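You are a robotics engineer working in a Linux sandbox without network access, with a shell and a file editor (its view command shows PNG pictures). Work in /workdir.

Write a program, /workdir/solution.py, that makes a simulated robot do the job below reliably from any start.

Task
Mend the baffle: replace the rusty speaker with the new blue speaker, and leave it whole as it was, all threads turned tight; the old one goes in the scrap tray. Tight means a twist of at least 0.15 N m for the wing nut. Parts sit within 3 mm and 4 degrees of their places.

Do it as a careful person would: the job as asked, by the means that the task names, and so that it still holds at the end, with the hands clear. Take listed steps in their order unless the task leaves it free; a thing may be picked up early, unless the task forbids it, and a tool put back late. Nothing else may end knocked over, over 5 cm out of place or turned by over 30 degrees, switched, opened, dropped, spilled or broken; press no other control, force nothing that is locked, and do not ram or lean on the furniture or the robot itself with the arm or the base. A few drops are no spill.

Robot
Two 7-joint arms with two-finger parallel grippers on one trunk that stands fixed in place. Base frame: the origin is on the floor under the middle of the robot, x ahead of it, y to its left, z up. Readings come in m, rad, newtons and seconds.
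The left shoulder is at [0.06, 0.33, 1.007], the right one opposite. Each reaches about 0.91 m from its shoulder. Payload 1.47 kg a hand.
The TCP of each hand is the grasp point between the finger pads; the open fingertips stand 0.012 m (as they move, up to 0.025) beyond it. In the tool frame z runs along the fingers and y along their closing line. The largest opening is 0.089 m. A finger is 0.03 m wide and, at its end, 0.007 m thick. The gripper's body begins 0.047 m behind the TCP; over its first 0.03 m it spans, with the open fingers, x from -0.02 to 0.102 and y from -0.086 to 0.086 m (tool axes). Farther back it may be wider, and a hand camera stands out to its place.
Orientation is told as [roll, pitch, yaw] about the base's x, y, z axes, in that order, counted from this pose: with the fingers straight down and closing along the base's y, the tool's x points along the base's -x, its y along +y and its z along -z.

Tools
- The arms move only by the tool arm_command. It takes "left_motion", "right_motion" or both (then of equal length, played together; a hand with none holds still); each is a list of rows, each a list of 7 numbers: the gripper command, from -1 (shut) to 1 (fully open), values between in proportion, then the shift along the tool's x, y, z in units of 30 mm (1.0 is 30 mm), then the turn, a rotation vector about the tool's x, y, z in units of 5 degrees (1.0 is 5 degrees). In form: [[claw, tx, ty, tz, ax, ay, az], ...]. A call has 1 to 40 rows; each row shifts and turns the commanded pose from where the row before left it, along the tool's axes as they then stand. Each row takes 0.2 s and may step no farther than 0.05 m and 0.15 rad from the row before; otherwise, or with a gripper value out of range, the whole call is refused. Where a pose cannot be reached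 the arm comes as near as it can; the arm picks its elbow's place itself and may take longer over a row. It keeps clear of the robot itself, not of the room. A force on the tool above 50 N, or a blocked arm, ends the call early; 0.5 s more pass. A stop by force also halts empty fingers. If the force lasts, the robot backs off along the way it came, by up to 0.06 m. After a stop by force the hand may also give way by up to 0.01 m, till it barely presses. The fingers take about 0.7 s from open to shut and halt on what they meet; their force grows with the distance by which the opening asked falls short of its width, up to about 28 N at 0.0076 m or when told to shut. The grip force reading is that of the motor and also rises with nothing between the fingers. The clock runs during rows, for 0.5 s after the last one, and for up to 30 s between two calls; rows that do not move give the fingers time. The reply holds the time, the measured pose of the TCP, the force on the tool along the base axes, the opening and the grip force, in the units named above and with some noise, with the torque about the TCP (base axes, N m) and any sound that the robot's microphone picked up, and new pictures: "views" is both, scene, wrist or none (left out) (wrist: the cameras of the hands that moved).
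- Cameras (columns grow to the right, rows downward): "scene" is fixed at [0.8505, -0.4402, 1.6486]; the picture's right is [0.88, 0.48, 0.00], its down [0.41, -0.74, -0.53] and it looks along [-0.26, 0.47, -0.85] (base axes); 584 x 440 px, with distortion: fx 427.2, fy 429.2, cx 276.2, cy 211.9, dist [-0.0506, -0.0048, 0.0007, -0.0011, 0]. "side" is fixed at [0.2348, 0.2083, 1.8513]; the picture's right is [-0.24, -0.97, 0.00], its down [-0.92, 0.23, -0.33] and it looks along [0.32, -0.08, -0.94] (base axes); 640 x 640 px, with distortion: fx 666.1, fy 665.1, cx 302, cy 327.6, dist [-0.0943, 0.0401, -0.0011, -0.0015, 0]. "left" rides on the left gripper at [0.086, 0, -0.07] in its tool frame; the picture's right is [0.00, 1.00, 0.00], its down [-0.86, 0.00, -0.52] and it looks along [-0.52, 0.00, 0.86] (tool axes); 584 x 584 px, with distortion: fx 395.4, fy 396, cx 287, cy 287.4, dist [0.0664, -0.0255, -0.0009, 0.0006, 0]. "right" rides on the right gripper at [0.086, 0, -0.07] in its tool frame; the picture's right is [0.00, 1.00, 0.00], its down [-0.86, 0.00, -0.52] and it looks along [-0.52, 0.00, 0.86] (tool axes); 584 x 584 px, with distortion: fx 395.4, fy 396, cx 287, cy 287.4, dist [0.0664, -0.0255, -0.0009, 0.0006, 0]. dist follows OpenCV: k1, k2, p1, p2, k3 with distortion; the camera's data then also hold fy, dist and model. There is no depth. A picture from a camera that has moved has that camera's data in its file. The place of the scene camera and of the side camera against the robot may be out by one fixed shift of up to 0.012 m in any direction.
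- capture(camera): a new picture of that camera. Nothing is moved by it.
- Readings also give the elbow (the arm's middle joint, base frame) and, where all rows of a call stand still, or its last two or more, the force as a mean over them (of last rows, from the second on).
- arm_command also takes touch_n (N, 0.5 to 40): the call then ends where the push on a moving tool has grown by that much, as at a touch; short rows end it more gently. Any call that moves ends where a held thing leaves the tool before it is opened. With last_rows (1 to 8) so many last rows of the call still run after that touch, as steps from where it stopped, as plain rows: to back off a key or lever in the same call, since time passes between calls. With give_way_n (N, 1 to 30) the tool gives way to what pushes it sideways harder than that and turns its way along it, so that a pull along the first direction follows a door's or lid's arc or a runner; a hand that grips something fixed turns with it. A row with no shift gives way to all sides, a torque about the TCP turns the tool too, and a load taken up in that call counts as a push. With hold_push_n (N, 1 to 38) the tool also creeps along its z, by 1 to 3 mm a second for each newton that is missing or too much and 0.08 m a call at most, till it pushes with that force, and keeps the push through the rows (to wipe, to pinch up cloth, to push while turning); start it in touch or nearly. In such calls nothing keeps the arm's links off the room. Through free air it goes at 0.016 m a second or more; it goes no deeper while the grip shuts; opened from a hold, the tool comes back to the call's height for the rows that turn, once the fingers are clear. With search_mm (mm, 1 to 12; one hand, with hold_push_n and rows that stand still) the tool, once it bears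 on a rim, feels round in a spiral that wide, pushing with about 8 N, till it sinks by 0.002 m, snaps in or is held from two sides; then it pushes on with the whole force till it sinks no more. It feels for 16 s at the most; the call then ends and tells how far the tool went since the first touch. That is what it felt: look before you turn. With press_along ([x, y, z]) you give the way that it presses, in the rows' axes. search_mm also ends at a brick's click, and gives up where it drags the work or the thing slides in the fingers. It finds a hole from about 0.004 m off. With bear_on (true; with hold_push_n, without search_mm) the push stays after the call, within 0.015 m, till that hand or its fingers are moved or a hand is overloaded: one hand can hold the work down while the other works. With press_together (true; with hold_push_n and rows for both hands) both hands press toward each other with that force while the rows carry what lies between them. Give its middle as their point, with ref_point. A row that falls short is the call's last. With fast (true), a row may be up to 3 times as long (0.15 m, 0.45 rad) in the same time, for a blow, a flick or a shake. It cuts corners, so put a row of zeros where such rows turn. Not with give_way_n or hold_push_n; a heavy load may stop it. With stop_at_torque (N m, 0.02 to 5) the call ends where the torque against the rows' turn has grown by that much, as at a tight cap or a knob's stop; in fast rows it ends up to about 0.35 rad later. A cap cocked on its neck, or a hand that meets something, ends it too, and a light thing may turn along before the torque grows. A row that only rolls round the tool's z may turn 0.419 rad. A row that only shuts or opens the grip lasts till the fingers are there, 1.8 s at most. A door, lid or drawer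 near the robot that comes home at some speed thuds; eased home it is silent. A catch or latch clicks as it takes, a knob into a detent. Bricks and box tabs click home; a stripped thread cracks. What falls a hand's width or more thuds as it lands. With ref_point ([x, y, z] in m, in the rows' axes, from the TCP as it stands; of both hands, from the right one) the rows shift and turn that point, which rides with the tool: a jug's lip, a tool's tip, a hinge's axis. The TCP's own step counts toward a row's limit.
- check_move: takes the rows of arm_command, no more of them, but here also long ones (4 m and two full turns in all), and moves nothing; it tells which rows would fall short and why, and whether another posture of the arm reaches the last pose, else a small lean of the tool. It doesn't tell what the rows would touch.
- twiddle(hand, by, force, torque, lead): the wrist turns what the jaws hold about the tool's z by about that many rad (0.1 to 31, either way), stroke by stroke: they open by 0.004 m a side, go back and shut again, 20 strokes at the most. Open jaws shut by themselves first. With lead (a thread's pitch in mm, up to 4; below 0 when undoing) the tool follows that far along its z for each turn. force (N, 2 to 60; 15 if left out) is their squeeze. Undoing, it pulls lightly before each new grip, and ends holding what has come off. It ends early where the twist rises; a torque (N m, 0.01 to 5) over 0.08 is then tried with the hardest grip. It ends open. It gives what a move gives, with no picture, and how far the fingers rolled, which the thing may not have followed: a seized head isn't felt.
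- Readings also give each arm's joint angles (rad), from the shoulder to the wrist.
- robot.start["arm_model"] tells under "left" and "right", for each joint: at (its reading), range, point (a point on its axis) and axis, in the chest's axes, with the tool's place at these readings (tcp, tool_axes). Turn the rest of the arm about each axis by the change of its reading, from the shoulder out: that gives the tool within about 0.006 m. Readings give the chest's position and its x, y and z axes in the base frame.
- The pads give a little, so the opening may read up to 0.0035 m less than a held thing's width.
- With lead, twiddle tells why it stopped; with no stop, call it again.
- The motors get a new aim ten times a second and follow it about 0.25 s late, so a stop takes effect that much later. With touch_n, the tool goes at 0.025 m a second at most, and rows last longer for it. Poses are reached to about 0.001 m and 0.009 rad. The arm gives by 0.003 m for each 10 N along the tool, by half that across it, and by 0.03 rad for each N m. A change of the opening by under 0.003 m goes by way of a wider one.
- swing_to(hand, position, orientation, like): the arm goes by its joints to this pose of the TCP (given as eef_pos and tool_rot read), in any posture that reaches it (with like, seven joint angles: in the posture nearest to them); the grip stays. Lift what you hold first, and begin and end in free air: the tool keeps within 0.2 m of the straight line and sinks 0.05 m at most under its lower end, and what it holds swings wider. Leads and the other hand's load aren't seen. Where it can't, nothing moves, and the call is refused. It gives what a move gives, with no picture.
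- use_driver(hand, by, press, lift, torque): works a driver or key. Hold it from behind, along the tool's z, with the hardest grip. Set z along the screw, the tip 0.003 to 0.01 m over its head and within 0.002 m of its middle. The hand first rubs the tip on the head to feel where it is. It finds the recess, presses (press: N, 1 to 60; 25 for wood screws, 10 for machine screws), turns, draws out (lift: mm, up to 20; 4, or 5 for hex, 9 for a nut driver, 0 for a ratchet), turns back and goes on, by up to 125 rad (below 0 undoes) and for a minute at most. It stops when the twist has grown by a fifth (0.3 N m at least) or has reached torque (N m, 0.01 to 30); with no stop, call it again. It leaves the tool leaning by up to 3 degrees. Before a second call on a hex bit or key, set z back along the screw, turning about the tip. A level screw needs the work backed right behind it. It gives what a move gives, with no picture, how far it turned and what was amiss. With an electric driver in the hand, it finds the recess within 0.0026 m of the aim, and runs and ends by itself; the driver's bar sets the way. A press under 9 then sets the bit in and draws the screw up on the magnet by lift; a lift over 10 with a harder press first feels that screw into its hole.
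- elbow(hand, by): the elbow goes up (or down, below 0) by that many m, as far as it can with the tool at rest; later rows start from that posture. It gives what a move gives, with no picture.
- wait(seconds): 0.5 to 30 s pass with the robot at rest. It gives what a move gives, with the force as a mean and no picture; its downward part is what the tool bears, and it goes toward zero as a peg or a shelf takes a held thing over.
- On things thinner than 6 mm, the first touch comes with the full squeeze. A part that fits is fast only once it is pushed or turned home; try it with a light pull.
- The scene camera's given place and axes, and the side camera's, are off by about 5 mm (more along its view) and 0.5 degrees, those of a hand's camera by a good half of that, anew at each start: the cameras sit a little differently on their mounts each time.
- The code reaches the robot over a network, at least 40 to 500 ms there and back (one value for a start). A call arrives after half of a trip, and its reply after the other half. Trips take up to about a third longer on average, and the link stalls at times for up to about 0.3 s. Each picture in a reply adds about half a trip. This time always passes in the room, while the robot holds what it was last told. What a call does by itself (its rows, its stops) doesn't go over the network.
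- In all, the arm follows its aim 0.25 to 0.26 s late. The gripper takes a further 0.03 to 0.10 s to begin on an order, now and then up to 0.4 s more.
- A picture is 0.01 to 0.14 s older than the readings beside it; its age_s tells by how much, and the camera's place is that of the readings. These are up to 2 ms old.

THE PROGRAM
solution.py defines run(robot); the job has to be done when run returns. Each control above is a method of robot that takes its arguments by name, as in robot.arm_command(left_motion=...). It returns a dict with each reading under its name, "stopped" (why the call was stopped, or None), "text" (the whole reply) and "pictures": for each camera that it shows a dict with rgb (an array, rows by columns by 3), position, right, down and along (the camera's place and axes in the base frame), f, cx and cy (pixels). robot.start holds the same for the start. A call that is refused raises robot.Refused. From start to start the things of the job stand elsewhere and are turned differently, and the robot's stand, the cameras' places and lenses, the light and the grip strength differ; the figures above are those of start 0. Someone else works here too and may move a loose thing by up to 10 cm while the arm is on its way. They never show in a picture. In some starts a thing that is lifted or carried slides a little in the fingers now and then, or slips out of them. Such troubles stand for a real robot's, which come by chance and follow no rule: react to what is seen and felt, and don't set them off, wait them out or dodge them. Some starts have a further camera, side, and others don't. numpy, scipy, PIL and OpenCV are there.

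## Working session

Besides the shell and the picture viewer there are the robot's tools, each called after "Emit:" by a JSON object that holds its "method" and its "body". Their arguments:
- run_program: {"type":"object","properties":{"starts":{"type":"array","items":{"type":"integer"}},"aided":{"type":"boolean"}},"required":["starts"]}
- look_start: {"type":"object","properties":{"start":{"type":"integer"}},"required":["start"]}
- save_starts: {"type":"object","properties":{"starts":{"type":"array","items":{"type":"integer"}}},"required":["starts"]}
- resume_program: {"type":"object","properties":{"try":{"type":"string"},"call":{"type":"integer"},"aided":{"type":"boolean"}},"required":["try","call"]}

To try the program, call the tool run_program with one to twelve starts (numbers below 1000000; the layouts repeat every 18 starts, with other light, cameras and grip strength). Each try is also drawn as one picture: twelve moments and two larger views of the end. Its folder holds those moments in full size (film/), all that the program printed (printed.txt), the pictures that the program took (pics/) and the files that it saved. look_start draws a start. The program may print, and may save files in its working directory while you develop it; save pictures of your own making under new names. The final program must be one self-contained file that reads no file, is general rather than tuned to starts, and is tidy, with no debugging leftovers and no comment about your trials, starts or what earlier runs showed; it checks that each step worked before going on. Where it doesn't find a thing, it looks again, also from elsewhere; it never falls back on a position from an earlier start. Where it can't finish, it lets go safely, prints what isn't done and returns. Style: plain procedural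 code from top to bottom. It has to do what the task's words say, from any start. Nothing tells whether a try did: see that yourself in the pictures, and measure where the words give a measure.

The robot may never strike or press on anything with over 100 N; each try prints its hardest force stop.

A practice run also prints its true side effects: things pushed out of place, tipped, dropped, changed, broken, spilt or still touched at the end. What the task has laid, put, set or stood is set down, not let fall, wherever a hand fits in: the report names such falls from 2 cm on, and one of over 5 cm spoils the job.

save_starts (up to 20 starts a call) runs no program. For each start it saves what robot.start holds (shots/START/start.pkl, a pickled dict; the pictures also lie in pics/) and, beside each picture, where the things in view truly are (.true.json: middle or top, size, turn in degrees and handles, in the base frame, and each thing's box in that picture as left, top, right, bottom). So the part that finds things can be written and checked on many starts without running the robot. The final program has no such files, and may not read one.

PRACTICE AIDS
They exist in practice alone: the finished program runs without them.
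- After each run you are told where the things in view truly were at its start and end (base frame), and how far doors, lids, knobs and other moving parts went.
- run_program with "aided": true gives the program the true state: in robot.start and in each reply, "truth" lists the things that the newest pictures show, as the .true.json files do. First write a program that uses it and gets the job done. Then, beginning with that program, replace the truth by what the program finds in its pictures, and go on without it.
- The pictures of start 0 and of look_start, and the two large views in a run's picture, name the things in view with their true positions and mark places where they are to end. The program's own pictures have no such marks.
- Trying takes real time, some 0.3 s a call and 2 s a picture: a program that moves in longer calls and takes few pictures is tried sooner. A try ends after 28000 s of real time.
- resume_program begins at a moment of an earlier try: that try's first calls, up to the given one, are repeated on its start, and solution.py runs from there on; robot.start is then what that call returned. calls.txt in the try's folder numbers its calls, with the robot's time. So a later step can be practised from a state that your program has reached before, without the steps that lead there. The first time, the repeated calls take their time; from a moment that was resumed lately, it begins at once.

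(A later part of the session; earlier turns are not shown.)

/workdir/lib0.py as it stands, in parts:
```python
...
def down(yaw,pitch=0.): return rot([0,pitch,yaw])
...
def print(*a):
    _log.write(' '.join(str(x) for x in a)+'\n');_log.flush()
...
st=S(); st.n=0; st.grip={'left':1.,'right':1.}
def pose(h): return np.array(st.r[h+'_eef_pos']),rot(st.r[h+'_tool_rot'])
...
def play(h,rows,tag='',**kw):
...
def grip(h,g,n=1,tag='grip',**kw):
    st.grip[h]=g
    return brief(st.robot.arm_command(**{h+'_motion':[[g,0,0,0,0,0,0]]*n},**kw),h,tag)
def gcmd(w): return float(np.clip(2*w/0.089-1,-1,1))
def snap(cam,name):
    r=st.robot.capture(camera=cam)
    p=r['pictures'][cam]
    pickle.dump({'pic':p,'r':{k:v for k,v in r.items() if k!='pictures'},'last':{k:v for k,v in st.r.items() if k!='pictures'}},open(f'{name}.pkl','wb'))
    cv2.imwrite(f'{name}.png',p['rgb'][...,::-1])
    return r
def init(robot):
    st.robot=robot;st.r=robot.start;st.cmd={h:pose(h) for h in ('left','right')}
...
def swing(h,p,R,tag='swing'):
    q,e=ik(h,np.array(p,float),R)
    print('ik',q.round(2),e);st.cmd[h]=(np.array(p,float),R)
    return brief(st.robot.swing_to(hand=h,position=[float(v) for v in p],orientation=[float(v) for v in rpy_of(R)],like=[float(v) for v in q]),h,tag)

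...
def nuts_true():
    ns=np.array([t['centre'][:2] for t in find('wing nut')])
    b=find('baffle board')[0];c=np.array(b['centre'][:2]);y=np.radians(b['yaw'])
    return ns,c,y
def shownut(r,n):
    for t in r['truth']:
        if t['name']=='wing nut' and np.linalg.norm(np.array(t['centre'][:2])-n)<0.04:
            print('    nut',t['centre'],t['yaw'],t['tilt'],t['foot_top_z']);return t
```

```bash
cd /workdir; cat runs/005_start0/log.txt | sed 's/ er .*j \[/ j [/' | cut -c1-140; cat runs/005_start9/log.txt | sed 's/ er \[[^]]*\]//; s/ j \[[^]]*\]//' | cut -c1-170
```

```text
ik [ 0.1   0.21  0.    1.98 -0.    0.95 -1.7 ] 2.4597603932445163e-06
swing t 2.0 p [0.5688, 0.2798, 0.8996] e [-0.2 -0.2 -0.4] j [ 0.09  0.21  0.    1.99 -0.    0.95 -1.7 ] | []
air t 10.2 p [0.5695, 0.2798, 0.9011] e [ 0.5 -0.2  0.3] j [ 0.07  0.21  0.03  1.98 -0.01  0.96 -1.7 ] | []
air t 18.6 p [0.5697, 0.2799, 0.9028] e [ 0.7 -0.1  1.2] j [ 0.05  0.21  0.05  1.98 -0.02  0.96 -1.68] | []
air t 26.6 p [0.5688, 0.2795, 0.904] e [-0.2 -0.5  1.6] j [ 0.04  0.2   0.06  1.98 -0.02  0.96 -1.68] | []
air t 35.0 p [0.5692, 0.2802, 0.9052] e [0.2 0.2 2. ] j [ 0.09  0.2   0.01  1.98 -0.    0.96 -1.69] | []
air0 t 43.1 p [0.5691, 0.2792, 0.9056] e [ 0.1 -0.8  2.4] j [ 0.07  0.2   0.03  1.98 -0.01  0.96 -1.69] | []
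air0 t 51.1 p [0.5684, 0.28, 0.9053] e [-0.6  0.   2.1] j [ 0.06  0.2   0.04  1.98 -0.01  0.96 -1.69] | []
air0 t 59.3 p [0.5687, 0.2801, 0.9049] e [-0.3  0.1  1.7] j [ 0.05  0.2   0.05  1.98 -0.01  0.96 -1.69] | []
air0 t 67.5 p [0.5684, 0.2801, 0.9054] e [-0.6  0.1  2.2] j [ 0.03  0.2   0.08  1.98 -0.02  0.96 -1.69] | []
air00 t 74.5 p [0.5689, 0.2805, 0.9052] e [-0.1  0.5  2. ] j [ 0.09  0.2   0.01  1.98 -0.01  0.96 -1.7 ] | []
air00 t 81.5 p [0.5689, 0.2801, 0.9052] e [-0.1  0.1  2. ] j [ 0.08  0.2   0.02  1.98 -0.01  0.96 -1.69] | []
air00 t 88.5 p [0.5685, 0.2796, 0.9057] e [-0.5 -0.4  2.5] j [ 0.07  0.2   0.03  1.98 -0.01  0.96 -1.69] | []
up t 90.5 p [0.5696, 0.28, 0.9057] e [0.6 0.  1.7] j [ 0.07  0.2   0.03  1.98 -0.01  0.96 -1.69] | []
up t 92.5 p [0.5694, 0.2798, 0.9076] e [ 0.4 -0.2  2.8] j [ 0.07  0.2   0.03  1.98 -0.01  0.96 -1.69] | []
up t 94.5 p [0.5692, 0.2794, 0.9076] e [ 0.2 -0.6  2. ] j [ 0.07  0.2   0.03  1.98 -0.01  0.96 -1.69] | []
up t 96.5 p [0.5701, 0.28, 0.9088] e [1.1 0.  2.4] j [ 0.07  0.2   0.03  1.97 -0.01  0.97 -1.69] | []
up t 98.5 p [0.5685, 0.2794, 0.9089] e [-0.5 -0.6  1.7] j [ 0.07  0.19  0.03  1.98 -0.01  0.97 -1.69] | []
up t 100.4 p [0.5679, 0.2798, 0.9096] e [-1.1 -0.2  1.6] j [ 0.07  0.19  0.03  1.98 -0.01  0.97 -1.69] | []
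dn t 102.4 p [0.5693, 0.2799, 0.9099] e [ 0.3 -0.1  2.7] j [ 0.07  0.19  0.03  1.97 -0.01  0.97 -1.69] | []
dn t 104.4 p [0.568, 0.2804, 0.9089] e [-1.   0.4  2.5] j [ 0.07  0.19  0.03  1.98 -0.01  0.97 -1.69] | []
dn t 106.4 p [0.5692, 0.28, 0.9077] e [0.2 0.  2.1] j [ 0.07  0.2   0.03  1.98 -0.01  0.97 -1.69] | []
dn t 108.4 p [0.5685, 0.2793, 0.9077] e [-0.5 -0.7  2.9] j [ 0.07  0.19  0.03  1.98 -0.01  0.96 -1.69] | []
dn t 110.4 p [0.5693, 0.2797, 0.9067] e [ 0.3 -0.3  2.7] j [ 0.07  0.2   0.03  1.98 -0.01  0.96 -1.69] | []
dn t 112.4 p [0.5692, 0.28, 0.9055] e [0.2 0.  2.3] j [ 0.07  0.2   0.03  1.98 -0.01  0.96 -1.69] | []
ik [ 0.21  0.2   0.    1.99  0.    0.95 -1.4 ] 3.088496007236987e-06
swing t 2.3 p [0.5585, 0.2257, 0.8995] e [ 0.5 -0.3 -0.5] F [-1.0, -0.3, 0.1] T [0.02, -0.03, 0.0] op 0.089 gf 0.0 | []
 t 3.5 p [0.5582, 0.2259, 0.8289] e [ 0.2 -0.1 -1.1] F [0.9, -0.4, 0.1] T [0.0, 0.03, 0.0] op 0.0341 gf 0.0 | []
 t 4.3 p [0.5587, 0.2263, 0.8116] e [ 0.7  0.3 -0.4] F [0.1, -1.0, 1.1] T [0.04, 0.0, -0.02] op 0.0341 gf 0.1 | []
grip t 5.2 p [0.5584, 0.2264, 0.8113] e [ 0.4  0.4 -0.7] F [-0.4, 0.0, 0.0] T [0.02, 0.0, 0.01] op 0.0084 gf 0.1 | []
hub t 6.8 p [0.5585, 0.2262, 0.8069] e [0.5 0.2 6.9] F [0.4, 0.2, 0.0] T [-0.01, 0.03, 0.02] op 0.0084 gf 0.1 | ["stopped in row 5 (left hand): the force on the tool chan
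 t 7.6 p [0.5573, 0.2257, 0.8077] e [-0.7 -0.3 -0.7] F [0.8, -0.1, 0.3] T [0.01, 0.02, 0.0] op 0.0084 gf 0.1 | []
turn0 t 16.1 p [0.5578, 0.2258, 0.8104] e [-0.2 -0.2  1.2] F [1.3, 0.5, 0.9] T [0.01, -0.04, -0.05] op 0.0084 gf 0.4 | []
turn1 t 24.3 p [0.558, 0.2254, 0.8109] e [ 0.  -0.6  1.6] F [1.6, 0.5, 0.0] T [0.04, -0.01, -0.02] op 0.0094 gf 0.5 | []
    nut [0.558, 0.226, 0.783] -106.0 0 [0.776, 0.79]
turn2 t 32.9 p [0.5577, 0.226, 0.8107] e [-0.3  0.   0.4] F [0.0, -0.7, -0.3] T [0.02, 0.01, 0.01] op 0.0079 gf 0.0 | []
turn3 t 40.9 p [0.5581, 0.2259, 0.8127] e [ 0.1 -0.1  1.1] F [0.3, 0.1, -0.5] T [0.02, 0.0, -0.03] op 0.0071 gf 0.9 | []
turn4 t 49.2 p [0.558, 0.2265, 0.8129] e [0.  0.5 1.2] F [-0.5, 0.0, 0.2] T [0.04, 0.03, 0.0] op 0.0071 gf 0.2 | []
    nut [0.558, 0.226, 0.786] -103.0 0 [0.779, 0.793]
turn5 t 58.1 p [0.5579, 0.226, 0.8157] e [-0.1  0.   2.5] F [0.2, -0.2, 0.2] T [0.0, 0.01, 0.01] op 0.0029 gf 7.3 | []
turn6 t 66.7 p [0.5579, 0.2258, 0.8149] e [-0.1 -0.2  2.4] F [0.1, 0.0, 0.4] T [0.0, -0.02, -0.01] op 0.0081 gf 0.2 | []
turn7 t 74.9 p [0.5572, 0.2258, 0.8157] e [-0.8 -0.2  1.4] F [-0.6, 0.0, 0.4] T [0.02, 0.03, 0.01] op 0.0084 gf 0.1 | []
    nut [0.557, 0.225, 0.787] -94.0 0 [0.78, 0.794]
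turn8 t 83.2 p [0.5574, 0.2259, 0.816] e [-0.6 -0.1  0.9] F [0.1, -0.4, -0.4] T [-0.01, 0.01, -0.02] op 0.0082 gf 0.0 | []
turn9 t 91.4 p [0.5574, 0.2256, 0.8176] e [-0.6 -0.4  1.2] F [-0.8, 0.0, 0.3] T [0.03, -0.01, 0.03] op 0.0071 gf 0.1 | []
turn10 t 99.2 p [0.5575, 0.2257, 0.8187] e [-0.5 -0.3  2.2] F [-0.9, 0.6, 0.1] T [-0.01, -0.01, -0.04] op 0.0071 gf 0.1 | []
    nut [0.557, 0.225, 0.787] -108.0 0 [0.78, 0.794]
hub t 100.3 p [0.558, 0.2253, 0.8181] e [-0.  -0.7 13.1] F [-0.5, 0.8, 0.1] T [0.0, -0.02, -0.01] op 0.0071 gf 0.1 | ["stopped in row 2 (left hand): the force on the tool
 t 101.1 p [0.5573, 0.2262, 0.8194] e [-0.7  0.2  0.3] F [0.0, 0.7, 0.3] T [0.0, 0.0, -0.02] op 0.0071 gf 0.1 | []
grip t 102.0 p [0.5573, 0.2262, 0.8193] e [-0.7  0.2  0.2] F [-0.8, 0.9, -0.3] T [-0.01, -0.01, -0.01] op 0.0 gf 20.3 | []
clamped t 104.0 p [0.5578, 0.2269, 0.8203] e [-0.2  0.9  0.8] F [0.2, 0.1, 0.1] T [-0.01, 0.03, -0.01] op 0.0 gf 20.9 | []
pull t 105.2 p [0.5574, 0.2264, 0.8214] e [-0.6  0.4 -0.1] F [-0.6, 0.0, -0.9] T [-0.01, 0.03, 0.02] op 0.0 gf 20.7 | []
    nut [0.558, 0.225, 0.787] -101.0 0 [0.78, 0.794]
back t 108.1 p [0.5578, 0.2264, 0.8199] e [-0.2  0.4  0.4] F [0.0, 1.0, 0.5] T [0.0, 0.02, -0.01] op 0.0338 gf 0.1 | []
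 t 108.8 p [0.5578, 0.2264, 0.8201] e [-0.2  0.4  0.6] F [-0.2, 0.0, 0.7] T [-0.01, 0.0, -0.03] op 0.0338 gf 0.0 | []
grip t 110.0 p [0.5578, 0.2264, 0.8201] e [-0.2  0.4  0.6] F [-0.4, -0.9, 1.3] T [0.01, -0.02, 0.01] op 0.0 gf 23.1 | []
clamped t 112.0 p [0.5577, 0.2269, 0.8202] e [-0.3  0.9  0.3] F [-0.7, -0.2, 0.1] T [-0.01, 0.05, -0.01] op 0.0 gf 22.9 | []
pull t 113.2 p [0.5571, 0.2269, 0.8223] e [-0.9  0.9  0.4] F [0.8, -0.5, 0.3] T [-0.01, 0.0, -0.01] op 0.0 gf 23.3 | []
    nut [0.558, 0.225, 0.787] -101.0 0 [0.78, 0.794]
back t 116.1 p [0.5574, 0.2265, 0.8205] e [-0.6  0.5  0.6] F [1.1, 0.3, -0.4] T [-0.01, -0.01, 0.01] op 0.034 gf 0.0 | []
 t 116.8 p [0.5575, 0.2266, 0.8204] e [-0.5  0.6  0.5] F [-0.8, -0.3, -0.7] T [0.02, -0.01, 0.01] op 0.034 gf 0.0 | []
grip t 118.0 p [0.5574, 0.2267, 0.8204] e [-0.6  0.7  0.5] F [-0.2, -0.9, 0.2] T [0.02, 0.0, 0.04] op 0.0 gf 21.8 | []
clamped t 120.0 p [0.5574, 0.2259, 0.8213] e [-0.6 -0.1  1. ] F [1.0, 0.0, -0.4] T [-0.02, -0.01, -0.03] op 0.0 gf 23.1 | []
pull t 121.1 p [0.5578, 0.2272, 0.8231] e [-0.2  1.2  0.8] F [0.1, -0.5, 0.1] T [0.02, 0.0, -0.01] op 0.0 gf 22.6 | []
    nut [0.558, 0.225, 0.787] -101.0 0 [0.78, 0.794]
back t 124.0 p [0.5572, 0.2263, 0.8215] e [-0.8  0.3  1.2] F [0.7, -0.7, -1.7] T [0.03, 0.0, -0.02] op 0.034 gf 0.0 | []
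 t 124.8 p [0.5573, 0.2266, 0.8213] e [-0.7  0.6  1. ] F [-0.2, 0.6, -0.5] T [0.03, 0.0, -0.04] op 0.034 gf 0.1 | []
grip t 126.2 p [0.5573, 0.2266, 0.8213] e [-0.7  0.6  1. ] F [-0.8, 0.3, -0.7] T [0.02, 0.01, -0.01] op 0.0001 gf 22.2 | []
clamped t 128.1 p [0.5574, 0.2266, 0.8221] e [-0.6  0.6  1.4] F [0.5, 0.9, -1.1] T [0.0, -0.01, 0.01] op 0.0001 gf 23.2 | []
pull t 129.3 p [0.5571, 0.2271, 0.824] e [-0.9  1.1  1.3] F [0.3, 0.1, -0.4] T [0.02, -0.01, -0.03] op 0.0001 gf 22.6 | []
    nut [0.558, 0.225, 0.787] -101.0 0 [0.78, 0.794]
back t 132.0 p [0.5576, 0.2269, 0.8217] e [-0.4  0.9  1. ] F [1.0, 0.3, 0.0] T [0.01, -0.01, 0.01] op 0.0338 gf 0.1 | []
 t 132.8 p [0.5577, 0.2268, 0.8218] e [-0.3  0.8  1.1] F [-0.6, -0.5, -0.7] T [0.0, 0.03, 0.02] op 0.0338 gf 0.1 | []
grip t 133.9 p [0.5577, 0.2268, 0.8218] e [-0.3  0.8  1.1] F [-0.1, -0.2, -0.4] T [-0.01, -0.01, -0.03] op 0.0 gf 22.5 | []
clamped t 135.9 p [0.5577, 0.2262, 0.8224] e [-0.3  0.2  1.3] F [1.3, -0.3, 1.0] T [0.03, 0.01, 0.0] op 0.0 gf 22.7 | []
pull t 137.1 p [0.5577, 0.2264, 0.8246] e [-0.3  0.4  1.5] F [0.4, 0.0, 0.0] T [-0.01, 0.02, 0.0] op 0.0 gf 22.9 | []
    nut [0.558, 0.225, 0.787] -101.0 0 [0.78, 0.794]
back t 140.0 p [0.5571, 0.2264, 0.8226] e [-0.9  0.4  1.5] F [-0.1, 0.6, -0.6] T [-0.04, -0.01, -0.03] op 0.0341 gf 0.0 | []
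 t 140.7 p [0.5572, 0.2265, 0.8224] e [-0.8  0.5  1.3] F [-0.4, -0.1, 0.6] T [0.0, 0.03, 0.0] op 0.0341 gf 0.0 | []
grip t 141.7 p [0.5572, 0.2265, 0.8224] e [-0.8  0.5  1.3] F [-0.1, -0.5, 0.2] T [-0.03, 0.02, -0.02] op 0.0 gf 23.3 | []
clamped t 143.7 p [0.5573, 0.2269, 0.8229] e [-0.7  0.9  1.4] F [-0.1, -0.1, 0.9] T [-0.04, 0.01, 0.0] op 0.0 gf 22.6 | []
pull t 144.9 p [0.5573, 0.2266, 0.8255] e [-0.7  0.6  2. ] F [0.5, -0.8, -0.1] T [-0.02, -0.03, 0.02] op 0.0 gf 22.4 | []
    nut [0.558, 0.225, 0.787] -101.0 0 [0.78, 0.794]
back t 147.8 p [0.5576, 0.2265, 0.8235] e [-0.4  0.5  2. ] F [0.3, 0.5, -0.6] T [0.0, 0.03, 0.02] op 0.034 gf 0.0 | []
 t 148.5 p [0.5577, 0.2264, 0.8233] e [-0.3  0.4  1.8] F [0.5, -0.4, 0.9] T [0.02, -0.01, 0.03] op 0.034 gf 0.0 | []
grip t 149.5 p [0.5577, 0.2264, 0.8233] e [-0.3  0.4  1.8] F [-0.3, 0.1, 0.3] T [0.0, 0.02, 0.0] op 0.0 gf 22.5 | []
clamped t 151.5 p [0.5579, 0.2258, 0.824] e [-0.1 -0.2  2.1] F [1.3, -0.1, 0.6] T [0.0, -0.02, -0.02] op 0.0 gf 23.2 | []
pull t 152.6 p [0.5581, 0.2266, 0.8262] e [0.1 0.6 2.3] F [-0.5, -0.3, -0.6] T [-0.01, -0.01, 0.01] op 0.0 gf 22.6 | []
    nut [0.558, 0.225, 0.787] -101.0 0 [0.78, 0.794]
back t 155.7 p [0.5572, 0.2267, 0.8244] e [-0.8  0.7  2.5] F [0.0, 0.0, -0.5] T [0.01, 0.0, 0.0] op 0.0339 gf 0.2 | []
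 t 156.5 p [0.5575, 0.2266, 0.8245] e [-0.5  0.6  2.6] F [0.7, 0.7, -0.3] T [0.01, 0.02, -0.01] op 0.0339 gf 0.1 | []
grip t 157.7 p [0.5575, 0.2266, 0.8245] e [-0.5  0.6  2.6] F [-0.8, 0.7, -0.4] T [0.0, 0.01, 0.04] op 0.0 gf 22.8 | []
clamped t 159.8 p [0.5581, 0.2265, 0.8244] e [0.1 0.5 2.1] F [0.2, 0.2, 0.2] T [-0.01, 0.0, -0.01] op 0.0 gf 22.2 | []
pull t 161.0 p [0.5573, 0.2262, 0.8263] e [-0.7  0.2  2. ] F [0.2, -0.2, 0.3] T [-0.02, -0.03, -0.03] op 0.0 gf 22.5 | []
    nut [0.558, 0.225, 0.787] -101.0 0 [0.78, 0.794]
back t 163.7 p [0.5577, 0.2264, 0.8247] e [-0.3  0.4  2.4] F [0.1, 0.5, -0.2] T [0.02, 0.0, -0.04] op 0.0341 gf 0.0 | []
 t 164.5 p [0.5577, 0.2264, 0.8247] e [-0.3  0.4  2.4] F [0.3, -0.1, 0.0] T [0.01, 0.01, 0.02] op 0.0341 gf 0.0 | []
grip t 165.6 p [0.5577, 0.2264, 0.8247] e [-0.3  0.4  2.4] F [-0.3, 0.5, 1.0] T [0.0, -0.01, 0.01] op 0.0 gf 23.1 | []
clamped t 167.6 p [0.5572, 0.2262, 0.8249] e [-0.8  0.2  2.2] F [0.9, -0.2, -0.7] T [0.01, 0.0, 0.04] op 0.0 gf 23.4 | []
pull t 168.8 p [0.5575, 0.2267, 0.8274] e [-0.5  0.7  2.7] F [0.8, 0.3, 0.1] T [0.01, 0.0, 0.0] op 0.0 gf 22.6 | []
    nut [0.558, 0.225, 0.787] -101.0 0 [0.78, 0.794]
back t 171.7 p [0.5578, 0.2268, 0.8258] e [-0.2  0.8  3.1] F [0.9, -1.3, -0.3] T [0.0, 0.02, 0.01] op 0.0338 gf 0.0 | []
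 t 172.4 p [0.5577, 0.2267, 0.8256] e [-0.3  0.7  2.9] F [0.1, 0.1, -0.2] T [-0.01, 0.01, -0.04] op 0.0338 gf 0.0 | []
grip t 173.6 p [0.5577, 0.2267, 0.8256] e [-0.3  0.7  2.9] F [-0.4, -0.3, 0.0] T [-0.01, 0.02, 0.02] op 0.0 gf 22.7 | []
clamped t 175.6 p [0.5575, 0.2265, 0.8259] e [-0.5  0.5  2.8] F [0.4, 0.0, 0.0] T [0.0, 0.0, -0.04] op 0.0 gf 22.3 | []
pull t 176.8 p [0.5575, 0.2266, 0.8281] e [-0.5  0.6  3. ] F [0.7, -0.5, 0.5] T [-0.03, -0.03, 0.01] op 0.0 gf 23.3 | []
    nut [0.558, 0.225, 0.787] -101.0 0 [0.78, 0.794]
back t 179.7 p [0.5573, 0.2268, 0.8266] e [-0.7  0.8  3.5] F [-0.1, 0.7, 0.5] T [-0.02, 0.01, 0.01] op 0.0337 gf 0.2 | []
 t 180.4 p [0.5571, 0.2268, 0.8266] e [-0.9  0.8  3.5] F [1.1, 0.5, -0.1] T [-0.03, 0.0, 0.0] op 0.0337 gf 0.0 | []
grip t 181.4 p [0.5571, 0.2268, 0.8266] e [-0.9  0.8  3.5] F [-0.8, 0.6, -0.3] T [0.0, 0.02, 0.01] op 0.0 gf 22.3 | []
clamped t 183.5 p [0.5572, 0.2267, 0.8268] e [-0.8  0.7  3.3] F [0.3, 0.3, -0.3] T [0.0, 0.01, 0.01] op 0.0 gf 22.5 | []
pull t 184.6 p [0.5572, 0.2265, 0.8285] e [-0.8  0.5  3. ] F [0.4, 0.1, -0.6] T [-0.02, 0.02, -0.02] op 0.0 gf 23.1 | []
    nut [0.558, 0.225, 0.787] -101.0 0 [0.78, 0.794]
back t 187.5 p [0.5574, 0.2267, 0.8271] e [-0.6  0.7  3.6] F [0.6, -0.1, -0.2] T [0.02, -0.02, 0.02] op 0.034 gf 0.1 | []
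 t 188.3 p [0.5574, 0.2267, 0.8271] e [-0.6  0.7  3.6] F [0.2, -0.5, 1.0] T [-0.01, 0.0, 0.02] op 0.034 gf 0.0 | []
grip t 189.4 p [0.5573, 0.2267, 0.827] e [-0.7  0.7  3.5] F [0.3, 0.0, 0.2] T [0.0, -0.03, -0.01] op 0.0002 gf 22.3 | []
clamped t 191.4 p [0.5572, 0.2261, 0.8281] e [-0.8  0.1  4.2] F [-0.8, -1.0, 0.2] T [0.03, 0.01, 0.0] op 0.0002 gf 23.0 | []
pull t 192.6 p [0.5574, 0.2263, 0.8295] e [-0.6  0.3  3.6] F [-0.4, -0.3, -0.1] T [0.0, 0.02, 0.04] op 0.0002 gf 23.1 | []
    nut [0.558, 0.225, 0.787] -101.0 0 [0.78, 0.794]
back t 195.5 p [0.5576, 0.2264, 0.8279] e [-0.4  0.4  4. ] F [0.3, 0.7, 0.2] T [-0.03, -0.02, 0.02] op 0.0342 gf 0.0 | []
 t 196.2 p [0.5575, 0.2267, 0.8279] e [-0.5  0.7  4. ] F [0.9, 0.9, -0.2] T [-0.01, 0.06, -0.01] op 0.0342 gf 0.1 | []
grip t 197.4 p [0.5575, 0.2267, 0.8279] e [-0.5  0.7  4. ] F [-0.6, 1.0, 0.4] T [-0.02, -0.01, -0.05] op 0.0 gf 23.3 | []
clamped t 199.4 p [0.5576, 0.2265, 0.8277] e [-0.4  0.5  3.4] F [-0.6, 0.1, -0.8] T [-0.01, -0.01, 0.01] op 0.0 gf 22.6 | []
pull t 200.6 p [0.5574, 0.2264, 0.8301] e [-0.6  0.4  3.8] F [0.2, 0.6, -0.4] T [-0.02, 0.03, 0.0] op 0.0 gf 22.6 | []
    nut [0.558, 0.225, 0.787] -101.0 0 [0.78, 0.794]
back t 203.4 p [0.5573, 0.2267, 0.8284] e [-0.7  0.7  4.1] F [-0.3, -1.0, -1.4] T [-0.01, -0.04, -0.01] op 0.0339 gf 0.1 | []
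 t 204.2 p [0.5572, 0.2269, 0.8286] e [-0.8  0.9  4.3] F [-0.4, -0.8, -0.3] T [-0.05, -0.02, 0.02] op 0.0339 gf 0.0 | []
grip t 205.4 p [0.5572, 0.2269, 0.8286] e [-0.8  0.9  4.3] F [0.2, 0.6, 0.0] T [0.01, -0.02, 0.01] op 0.0 gf 22.7 | []
clamped t 207.3 p [0.5581, 0.2261, 0.8288] e [0.1 0.1 4.1] F [0.3, 0.7, 0.5] T [0.0, 0.01, -0.02] op 0.0 gf 22.8 | []
pull t 208.5 p [0.5578, 0.2266, 0.831] e [-0.2  0.6  4.3] F [0.1, 1.2, -0.2] T [-0.01, 0.01, -0.01] op 0.0 gf 22.5 | []
    nut [0.558, 0.225, 0.787] -101.0 0 [0.78, 0.794]
back t 211.4 p [0.5576, 0.2265, 0.8294] e [-0.4  0.5  4.7] F [0.1, 0.3, -0.3] T [-0.01, 0.0, 0.0] op 0.0342 gf 0.0 | []
 t 212.2 p [0.5576, 0.2265, 0.8293] e [-0.4  0.5  4.6] F [-0.1, -0.2, -0.5] T [-0.01, -0.01, -0.01] op 0.0342 gf 0.0 | []
grip t 213.3 p [0.5575, 0.2265, 0.8293] e [-0.5  0.5  4.6] F [0.6, 0.3, -0.4] T [0.01, 0.0, 0.01] op 0.0 gf 22.7 | []
clamped t 215.3 p [0.5573, 0.2262, 0.8298] e [-0.7  0.2  4.7] F [0.3, 0.5, -0.2] T [0.0, 0.04, 0.0] op 0.0 gf 22.9 | []
pull t 216.5 p [0.558, 0.2266, 0.8317] e [0.  0.6 4.6] F [-0.1, -0.5, -0.2] T [-0.01, -0.02, 0.03] op 0.0 gf 22.5 | []
    nut [0.558, 0.225, 0.787] -101.0 0 [0.78, 0.794]
back t 219.4 p [0.557, 0.2254, 0.8297] e [-1.  -0.6  4.6] F [-0.2, -0.5, 0.8] T [0.03, 0.04, 0.0] op 0.0342 gf 0.1 | []
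 t 220.2 p [0.5578, 0.2268, 0.8296] e [-0.2  0.8  4.5] F [-0.4, -0.3, 0.3] T [0.01, -0.02, 0.0] op 0.0342 gf 0.1 | []
grip t 221.3 p [0.5578, 0.2268, 0.8296] e [-0.2  0.8  4.5] F [0.1, 0.3, 0.1] T [-0.04, 0.0, 0.0] op 0.0 gf 22.6 | []
clamped t 223.3 p [0.5567, 0.2271, 0.83] e [-1.3  1.1  4.5] F [-0.4, 0.1, 0.0] T [0.0, 0.0, 0.02] op 0.0 gf 23.0 | []
pull t 224.5 p [0.557, 0.2269, 0.8322] e [-1.   0.9  4.7] F [-0.2, -1.0, -0.7] T [0.02, 0.0, 0.04] op 0.0 gf 22.2 | []
    nut [0.558, 0.225, 0.787] -101.0 0 [0.78, 0.794]
back t 227.5 p [0.5577, 0.2258, 0.8307] e [-0.3 -0.2  5.2] F [-0.7, -0.5, -0.8] T [0.04, -0.03, 0.01] op 0.0343 gf 0.0 | []
 t 228.2 p [0.5578, 0.2267, 0.8306] e [-0.2  0.7  5.1] F [-0.5, -0.1, -0.9] T [-0.03, -0.01, 0.01] op 0.0343 gf 0.0 | []
grip t 229.6 p [0.5578, 0.2267, 0.8306] e [-0.2  0.7  5.1] F [0.5, -0.5, -0.1] T [0.02, 0.02, 0.0] op 0.0 gf 22.9 | []
clamped t 231.5 p [0.5578, 0.2266, 0.8311] e [-0.2  0.6  5.2] F [0.0, 0.3, 0.2] T [0.01, 0.01, 0.01] op 0.0 gf 23.6 | []
pull t 232.7 p [0.5576, 0.2271, 0.8327] e [-0.4  1.1  4.8] F [-0.8, -0.7, -0.2] T [-0.01, 0.0, -0.02] op 0.0 gf 22.6 | []
    nut [0.558, 0.225, 0.787] -101.0 0 [0.78, 0.794]
back t 235.6 p [0.5574, 0.2267, 0.8318] e [-0.6  0.7  5.9] F [1.0, -0.1, 0.0] T [-0.03, -0.04, -0.02] op 0.0341 gf 0.0 | []
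 t 236.4 p [0.5574, 0.2263, 0.8316] e [-0.6  0.3  5.7] F [-0.1, 0.0, 0.5] T [-0.03, 0.01, -0.03] op 0.0341 gf 0.0 | []
grip t 237.6 p [0.5574, 0.2263, 0.8316] e [-0.6  0.3  5.7] F [-0.6, -0.2, -1.1] T [-0.04, 0.01, 0.0] op 0.0003 gf 22.8 | []
clamped t 239.5 p [0.5579, 0.226, 0.8322] e [-0.1  0.   5.9] F [-0.6, 0.1, 0.4] T [0.0, -0.03, 0.02] op 0.0003 gf 22.7 | []
pull t 240.7 p [0.5574, 0.2264, 0.8336] e [-0.6  0.4  5.3] F [-0.4, -0.3, 0.4] T [0.0, 0.03, 0.02] op 0.0003 gf 22.5 | []
    nut [0.558, 0.225, 0.787] -101.0 0 [0.78, 0.794]
back t 243.6 p [0.5575, 0.2266, 0.8313] e [-0.5  0.6  5. ] F [0.4, 0.6, -1.0] T [0.02, -0.01, -0.01] op 0.0339 gf 0.1 | []
lift t 245.1 p [0.5579, 0.2268, 0.8613] e [-0.1  0.8  5. ] F [0.0, -0.3, -0.1] T [-0.03, 0.0, -0.01] op 0.0001 gf 22.7 | []
    nut [0.558, 0.225, 0.787] -101.0 0 [0.78, 0.794]
```

```bash
cd /workdir; python3 - <<'E'
s=open('lib0.py').read()
s+='''
def Rz(a): return Rot.from_rotvec([0,0,a]).as_matrix()
def path(h,steps,tag='',**kw):
    p,R=st.cmd[h];p=np.round(p,4);rows=[]
    for g,p1,R1 in steps:
        p1=np.round(p1,4)
        rows.append([g,*(R.T@(p1-p)/0.03),*(Rot.from_matrix(R.T@R1).as_rotvec()/np.radians(5))]);p,R=p1,R1
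    return play(h,rows,tag,**kw)
def move(h,p,R,g=None,step=0.03,tag='',hold=0,**kw):
    if g is None:g=st.grip[h]
    p0,Rc=st.cmd[h];p=np.array(p,float)
    rv=Rot.from_matrix(Rc.T@R).as_rotvec()
    n=int(max(1,np.ceil(np.linalg.norm(p-p0)/step),np.ceil(np.linalg.norm(rv)/0.12)))
    return path(h,[(g,p0+(p-p0)*k/n,Rc@Rot.from_rotvec(rv*k/n).as_matrix()) for k in range(1,n+1)]+[(g,p,R)]*hold,tag,**kw)
def settle(h,p,tol=0.0003,n=4):
    for i in range(n):
        e=np.array(p)-pose(h)[0];e[2]=0
        if np.linalg.norm(e)<tol:return
        move(h,st.cmd[h][0]+0.7*e,st.cmd[h][1],tag='settle')
def halfsteps(p,R,sg,dz,gs,go):
    p=np.array(p);u=np.array([0,0,1.])
    s=[(gs,p+u*dz*k/7,Rz(sg*np.pi*k/7)@R) for k in range(1,8)]
    p=p+u*dz
    s+=[(go,p+u*0.0001,Rz(sg*np.pi)@R)]+[(go,p,Rz(sg*np.pi*k/7)@R) for k in range(6,-1,-1)]+[(gs,p+u*0.0001,R)]
    return s
def brief(r,h,tag=''):
    st.r=r
    extra=[l[:150] for l in r['text'].split('\\n') if not l.startswith(('left_','right_','chest','time','left joints allow','right joints allow'))]
    p,R=pose(h);cp,cR=st.cmd[h]
    f=lambda v,n:' '.join('%.*f'%(n,x) for x in v)
    print(tag,'t%.0f'%r['time'],'p',f(p*1000,1),'yaw %.2f'%r[h+'_tool_rot'][2],'F',f(r[h+'_wrist_force'],1),'T',f(r[h+'_ft_torque'],2),'op %.1f'%(r[h+'_opening']*1000),'gf %.0f'%r[h+'_grasp_force'],*extra)
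    return r
'''
open('lib0.py','w').write(s)
E
cat > body.py <<'E'
def run(robot):
    init(robot);h='left'
    ns,c,y=nuts_true()
    n=ns[np.argmin(np.linalg.norm(ns-[0.06,0.33],axis=1))]
    var={0.197:0,0.154:1,0.089:2,0.214:3}[c[1]]
    Y=down(y+np.pi)
    gs,go=gcmd(0.008),gcmd(0.034)
    swing(h,[*n,0.9],Y)
    move(h,[*n,0.83],Y,g=go)
    move(h,[*n,0.808],Y)
    grip(h,gs)
    z=0.808
    for i in range(7):
        path(h,halfsteps([*n,z],Y,1,0.0004,gs,go)+halfsteps([*n,z+0.0004],Y,1,0.0004,gs,go),'turn',fast=True);z+=0.0008
    shownut(snap(h,'c'),n)
    grip(h,gcmd(0.02))
    zg=0.8060 if var!=2 else 0.8145
    move(h,[*n,zg],Y)
    grip(h,-1,hold:=2)
    shownut(snap(h,'c1'),n)
    move(h,[*n,zg+0.004],Y,step=0.002,tag='pull',touch_n=5,hold=2)
    shownut(snap(h,'c2'),n)
    move(h,[*n,zg+0.02],Y,step=0.003,tag='pull',touch_n=5,hold=2)
    shownut(snap(h,'c3'),n)
    off=np.array([[0,0],[0.001,0],[0.0,0.0],[0.002,0.001]])[var]
    move(h,[*(n+off),zg+0.012],Y);settle(h,[*(n+off),0])
    move(h,[*(n+off),zg-0.003],Y,step=0.001,tag='lower',touch_n=3,hold=2)
    shownut(snap(h,'c4'),n)
    if pose(h)[0][2]>zg+0.003:
        play(h,[[-1,0,0,0,0,0,0]]*3,'search',hold_push_n=5,search_mm=3)
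        shownut(snap(h,'c5'),n)
    grip(h,go)
    shownut(snap(h,'c6'),n)
    z=0.8135
    move(h,[*n,z],Y)
    move(h,[*n,z],Rz(np.pi/2)@Y);move(h,[*n,z],Rz(np.pi)@Y);Y=Rz(np.pi)@Y
    grip(h,gs)
    for i in range(5):
        path(h,halfsteps([*n,z],Y,-1,-0.0004,gs,go)+halfsteps([*n,z-0.0004],Y,-1,-0.0004,gs,go),'turn',fast=True);z-=0.0008
        t=shownut(snap(h,'d%d'%i),n)
    if t['foot_top_z'][0]>0.778:return
    for i in range(6):
        r=path(h,[(gs,np.array([*n,z-0.0004*k/20]),Rz(-np.pi*k/20)@Y) for k in range(1,21)],'tight',stop_at_torque=0.12);z-=0.0004
        shownut(snap(h,'e%d'%i),n)
        if r['stopped']:break
        path(h,[(go,np.array([*n,z]),Rz(-np.pi*k/7)@Y) for k in range(7,-1,-1)]+[(gs,np.array([*n,z]),Y)],'back',fast=True)
    for i in range(8):
        p,R=st.cmd[h]
        r=move(h,p,Rz(-0.04)@R,tag='more',hold=3)
        if abs(r['left_ft_torque'][2])>0.45:break
    shownut(snap(h,'f'),n)
E
cat lib0.py body.py > solution.py
```

```text
(no output)
```

Emit:
{"method": "run_program", "body": {"starts": [0,9,4,2], "aided": true}}

```text
start 0: the program crashed; ended at 26 s after 8 calls; force stops 0; side effects: none; picture: runs/006_start0/film.png
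truly, at the start (base frame, m): baffle board middle [0.621, 0.197, 0.764], turned -103.0 degrees; blue speaker middle [0.645, 0.507, 0.78], turned -34.0 degrees; clamp ring middle [0.621, 0.197, 0.783], turned -103.0 degrees; wing nut middle [0.674, 0.114, 0.782], turned -103.0 degrees; wing nut middle [0.704, 0.249, 0.782], turned -103.0 degrees; wing nut middle [0.569, 0.28, 0.782], turned -103.0 degrees; wing nut middle [0.538, 0.145, 0.782], turned -103.0 degrees; rusty speaker middle [0.621, 0.197, 0.804], turned -103.0 degrees; scrap top [0.625, -0.173, 0.744], turned -64.0 degrees; scrap tray middle [0.625, -0.173, 0.755], turned -64.0 degrees
truly, at the end (base frame, m): baffle board middle [0.621, 0.197, 0.764], turned -103.0 degrees; blue speaker middle [0.645, 0.507, 0.78], turned -34.0 degrees; clamp ring middle [0.621, 0.197, 0.783], turned -103.0 degrees; wing nut middle [0.673, 0.114, 0.782], turned -103.0 degrees; wing nut middle [0.704, 0.249, 0.782], turned -103.0 degrees; wing nut middle [0.569, 0.28, 0.784], turned 150.0 degrees; wing nut middle [0.538, 0.145, 0.782], turned -103.0 degrees; rusty speaker middle [0.621, 0.197, 0.804], turned -103.0 degrees; scrap top [0.625, -0.173, 0.744], turned -64.0 degrees; leaflet middle [0.91, 0.146, 0.873], turned -94.0 degrees; scrap tray middle [0.625, -0.173, 0.755], turned -64.0 degrees
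Traceback (most recent call last):
  File "solution.py", line 148, in run
    path(h,halfsteps([*n,z],Y,1,0.0004,gs,go)+halfsteps([*n,z+0.0004],Y,1,0.0004,gs,go),'turn',fast=True);z+=0.0008
    ~~~~^^^^^^^^^^^^^^^^^^^^^^^^^^^^^^^^^^^^^^^^^^^^^^^^^^^^^^^^^^^^^^^^^^^^^^^^^^^^^^^^^^^^^^^^^^^^^^^^^
  File "solution.py", line 110, in path
    return play(h,rows,tag,**kw)
  File "solution.py", line 33, in play
    r=st.robot.arm_command(**{h+'_motion':part},**kw)
Refused: row 1 steps farther than a row can; nothing moved

start 9: the program crashed; ended at 39 s after 9 calls; force stops 0; side effects: none; picture: runs/006_start9/film.png
truly, at the start (base frame, m): baffle board middle [0.626, 0.154, 0.764], turned -92.0 degrees; blue speaker middle [0.701, 0.422, 0.78], turned 168.0 degrees; clamp ring middle [0.626, 0.154, 0.783], turned -92.0 degrees; wing nut middle [0.693, 0.083, 0.782], turned -92.0 degrees; wing nut middle [0.697, 0.222, 0.782], turned -92.0 degrees; wing nut middle [0.558, 0.226, 0.782], turned -92.0 degrees; wing nut middle [0.554, 0.087, 0.782], turned -92.0 degrees; rusty speaker middle [0.626, 0.154, 0.804], turned -92.0 degrees; scrap top [0.671, -0.145, 0.744], turned -93.0 degrees; scrap tray middle [0.671, -0.145, 0.755], turned -93.0 degrees
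truly, at the end (base frame, m): baffle board middle [0.625, 0.154, 0.764], turned -92.0 degrees; blue speaker middle [0.701, 0.422, 0.78], turned 168.0 degrees; clamp ring middle [0.625, 0.154, 0.783], turned -92.0 degrees; wing nut middle [0.693, 0.083, 0.782], turned -92.0 degrees; wing nut middle [0.697, 0.222, 0.782], turned -92.0 degrees; wing nut middle [0.558, 0.226, 0.785], turned -92.0 degrees; wing nut middle [0.554, 0.087, 0.782], turned -92.0 degrees; rusty speaker middle [0.625, 0.154, 0.804], turned -92.0 degrees; scrap top [0.671, -0.145, 0.744], turned -93.0 degrees; scrap tray middle [0.671, -0.145, 0.755], turned -93.0 degrees; leaflet middle [0.919, 0.159, 0.873], turned -92.0 degrees
Traceback (most recent call last):
  File "solution.py", line 148, in run
    path(h,halfsteps([*n,z],Y,1,0.0004,gs,go)+halfsteps([*n,z+0.0004],Y,1,0.0004,gs,go),'turn',fast=True);z+=0.0008
    ~~~~^^^^^^^^^^^^^^^^^^^^^^^^^^^^^^^^^^^^^^^^^^^^^^^^^^^^^^^^^^^^^^^^^^^^^^^^^^^^^^^^^^^^^^^^^^^^^^^^^
  File "solution.py", line 110, in path
    return play(h,rows,tag,**kw)
  File "solution.py", line 33, in play
    r=st.robot.arm_command(**{h+'_motion':part},**kw)
Refused: row 1 steps farther than a row can; nothing moved

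start 4: the program ran to its end; ended at 175 s after 62 calls; force stops 0; side effects: sb nut2 is still touched; picture: runs/006_start4/film.png
truly, at the start (base frame, m): baffle board middle [0.638, 0.089, 0.764], turned -82.0 degrees; blue speaker middle [0.679, 0.391, 0.78], turned -85.0 degrees; clamp ring middle [0.638, 0.089, 0.783], turned -82.0 degrees; wing nut middle [0.716, 0.03, 0.782], turned -82.0 degrees; wing nut middle [0.698, 0.167, 0.782], turned -82.0 degrees; wing nut middle [0.561, 0.149, 0.782], turned -82.0 degrees; wing nut middle [0.579, 0.012, 0.782], turned -82.0 degrees; rusty speaker middle [0.638, 0.089, 0.804], turned -82.0 degrees; scrap top [0.625, -0.247, 0.744], turned -83.0 degrees; scrap tray middle [0.625, -0.247, 0.755], turned -83.0 degrees
truly, at the end (base frame, m): baffle board middle [0.638, 0.089, 0.764], turned -82.0 degrees; blue speaker middle [0.679, 0.391, 0.78], turned -85.0 degrees; clamp ring middle [0.638, 0.089, 0.783], turned -82.0 degrees; wing nut middle [0.716, 0.03, 0.782], turned -82.0 degrees; wing nut middle [0.697, 0.167, 0.782], turned -82.0 degrees; wing nut middle [0.56, 0.149, 0.782], turned -131.0 degrees; wing nut middle [0.578, 0.011, 0.782], turned -82.0 degrees; rusty speaker middle [0.638, 0.089, 0.804], turned -82.0 degrees; scrap top [0.625, -0.247, 0.744], turned -83.0 degrees; leaflet middle [0.914, 0.099, 0.873], turned -92.0 degrees; scrap tray middle [0.625, -0.247, 0.755], turned -83.0 degrees

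start 2: the program ran to its end; ended at 171 s after 62 calls; force stops 0; side effects: sb nut2 is still touched; picture: runs/006_start2/film.png
truly, at the start (base frame, m): baffle board middle [0.657, 0.214, 0.764], turned -85.0 degrees; blue speaker middle [0.662, 0.525, 0.78], turned -24.0 degrees; clamp ring middle [0.657, 0.214, 0.783], turned -85.0 degrees; wing nut middle [0.732, 0.151, 0.782], turned -85.0 degrees; wing nut middle [0.721, 0.289, 0.782], turned -85.0 degrees; wing nut middle [0.583, 0.277, 0.782], turned -85.0 degrees; wing nut middle [0.594, 0.139, 0.782], turned -85.0 degrees; rusty speaker middle [0.657, 0.214, 0.804], turned -85.0 degrees; scrap top [0.612, -0.152, 0.744], turned -79.0 degrees; scrap tray middle [0.612, -0.152, 0.755], turned -79.0 degrees
truly, at the end (base frame, m): baffle board middle [0.657, 0.214, 0.764], turned -85.0 degrees; blue speaker middle [0.662, 0.525, 0.78], turned -24.0 degrees; clamp ring middle [0.657, 0.214, 0.783], turned -85.0 degrees; wing nut middle [0.732, 0.151, 0.782], turned -85.0 degrees; wing nut middle [0.721, 0.289, 0.782], turned -85.0 degrees; wing nut middle [0.583, 0.277, 0.782], turned -136.0 degrees; wing nut middle [0.594, 0.139, 0.782], turned -85.0 degrees; rusty speaker middle [0.657, 0.214, 0.804], turned -85.0 degrees; scrap top [0.612, -0.152, 0.744], turned -79.0 degrees; scrap tray middle [0.612, -0.152, 0.755], turned -79.0 degrees; leaflet middle [0.929, 0.158, 0.873], turned -90.0 degrees
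```

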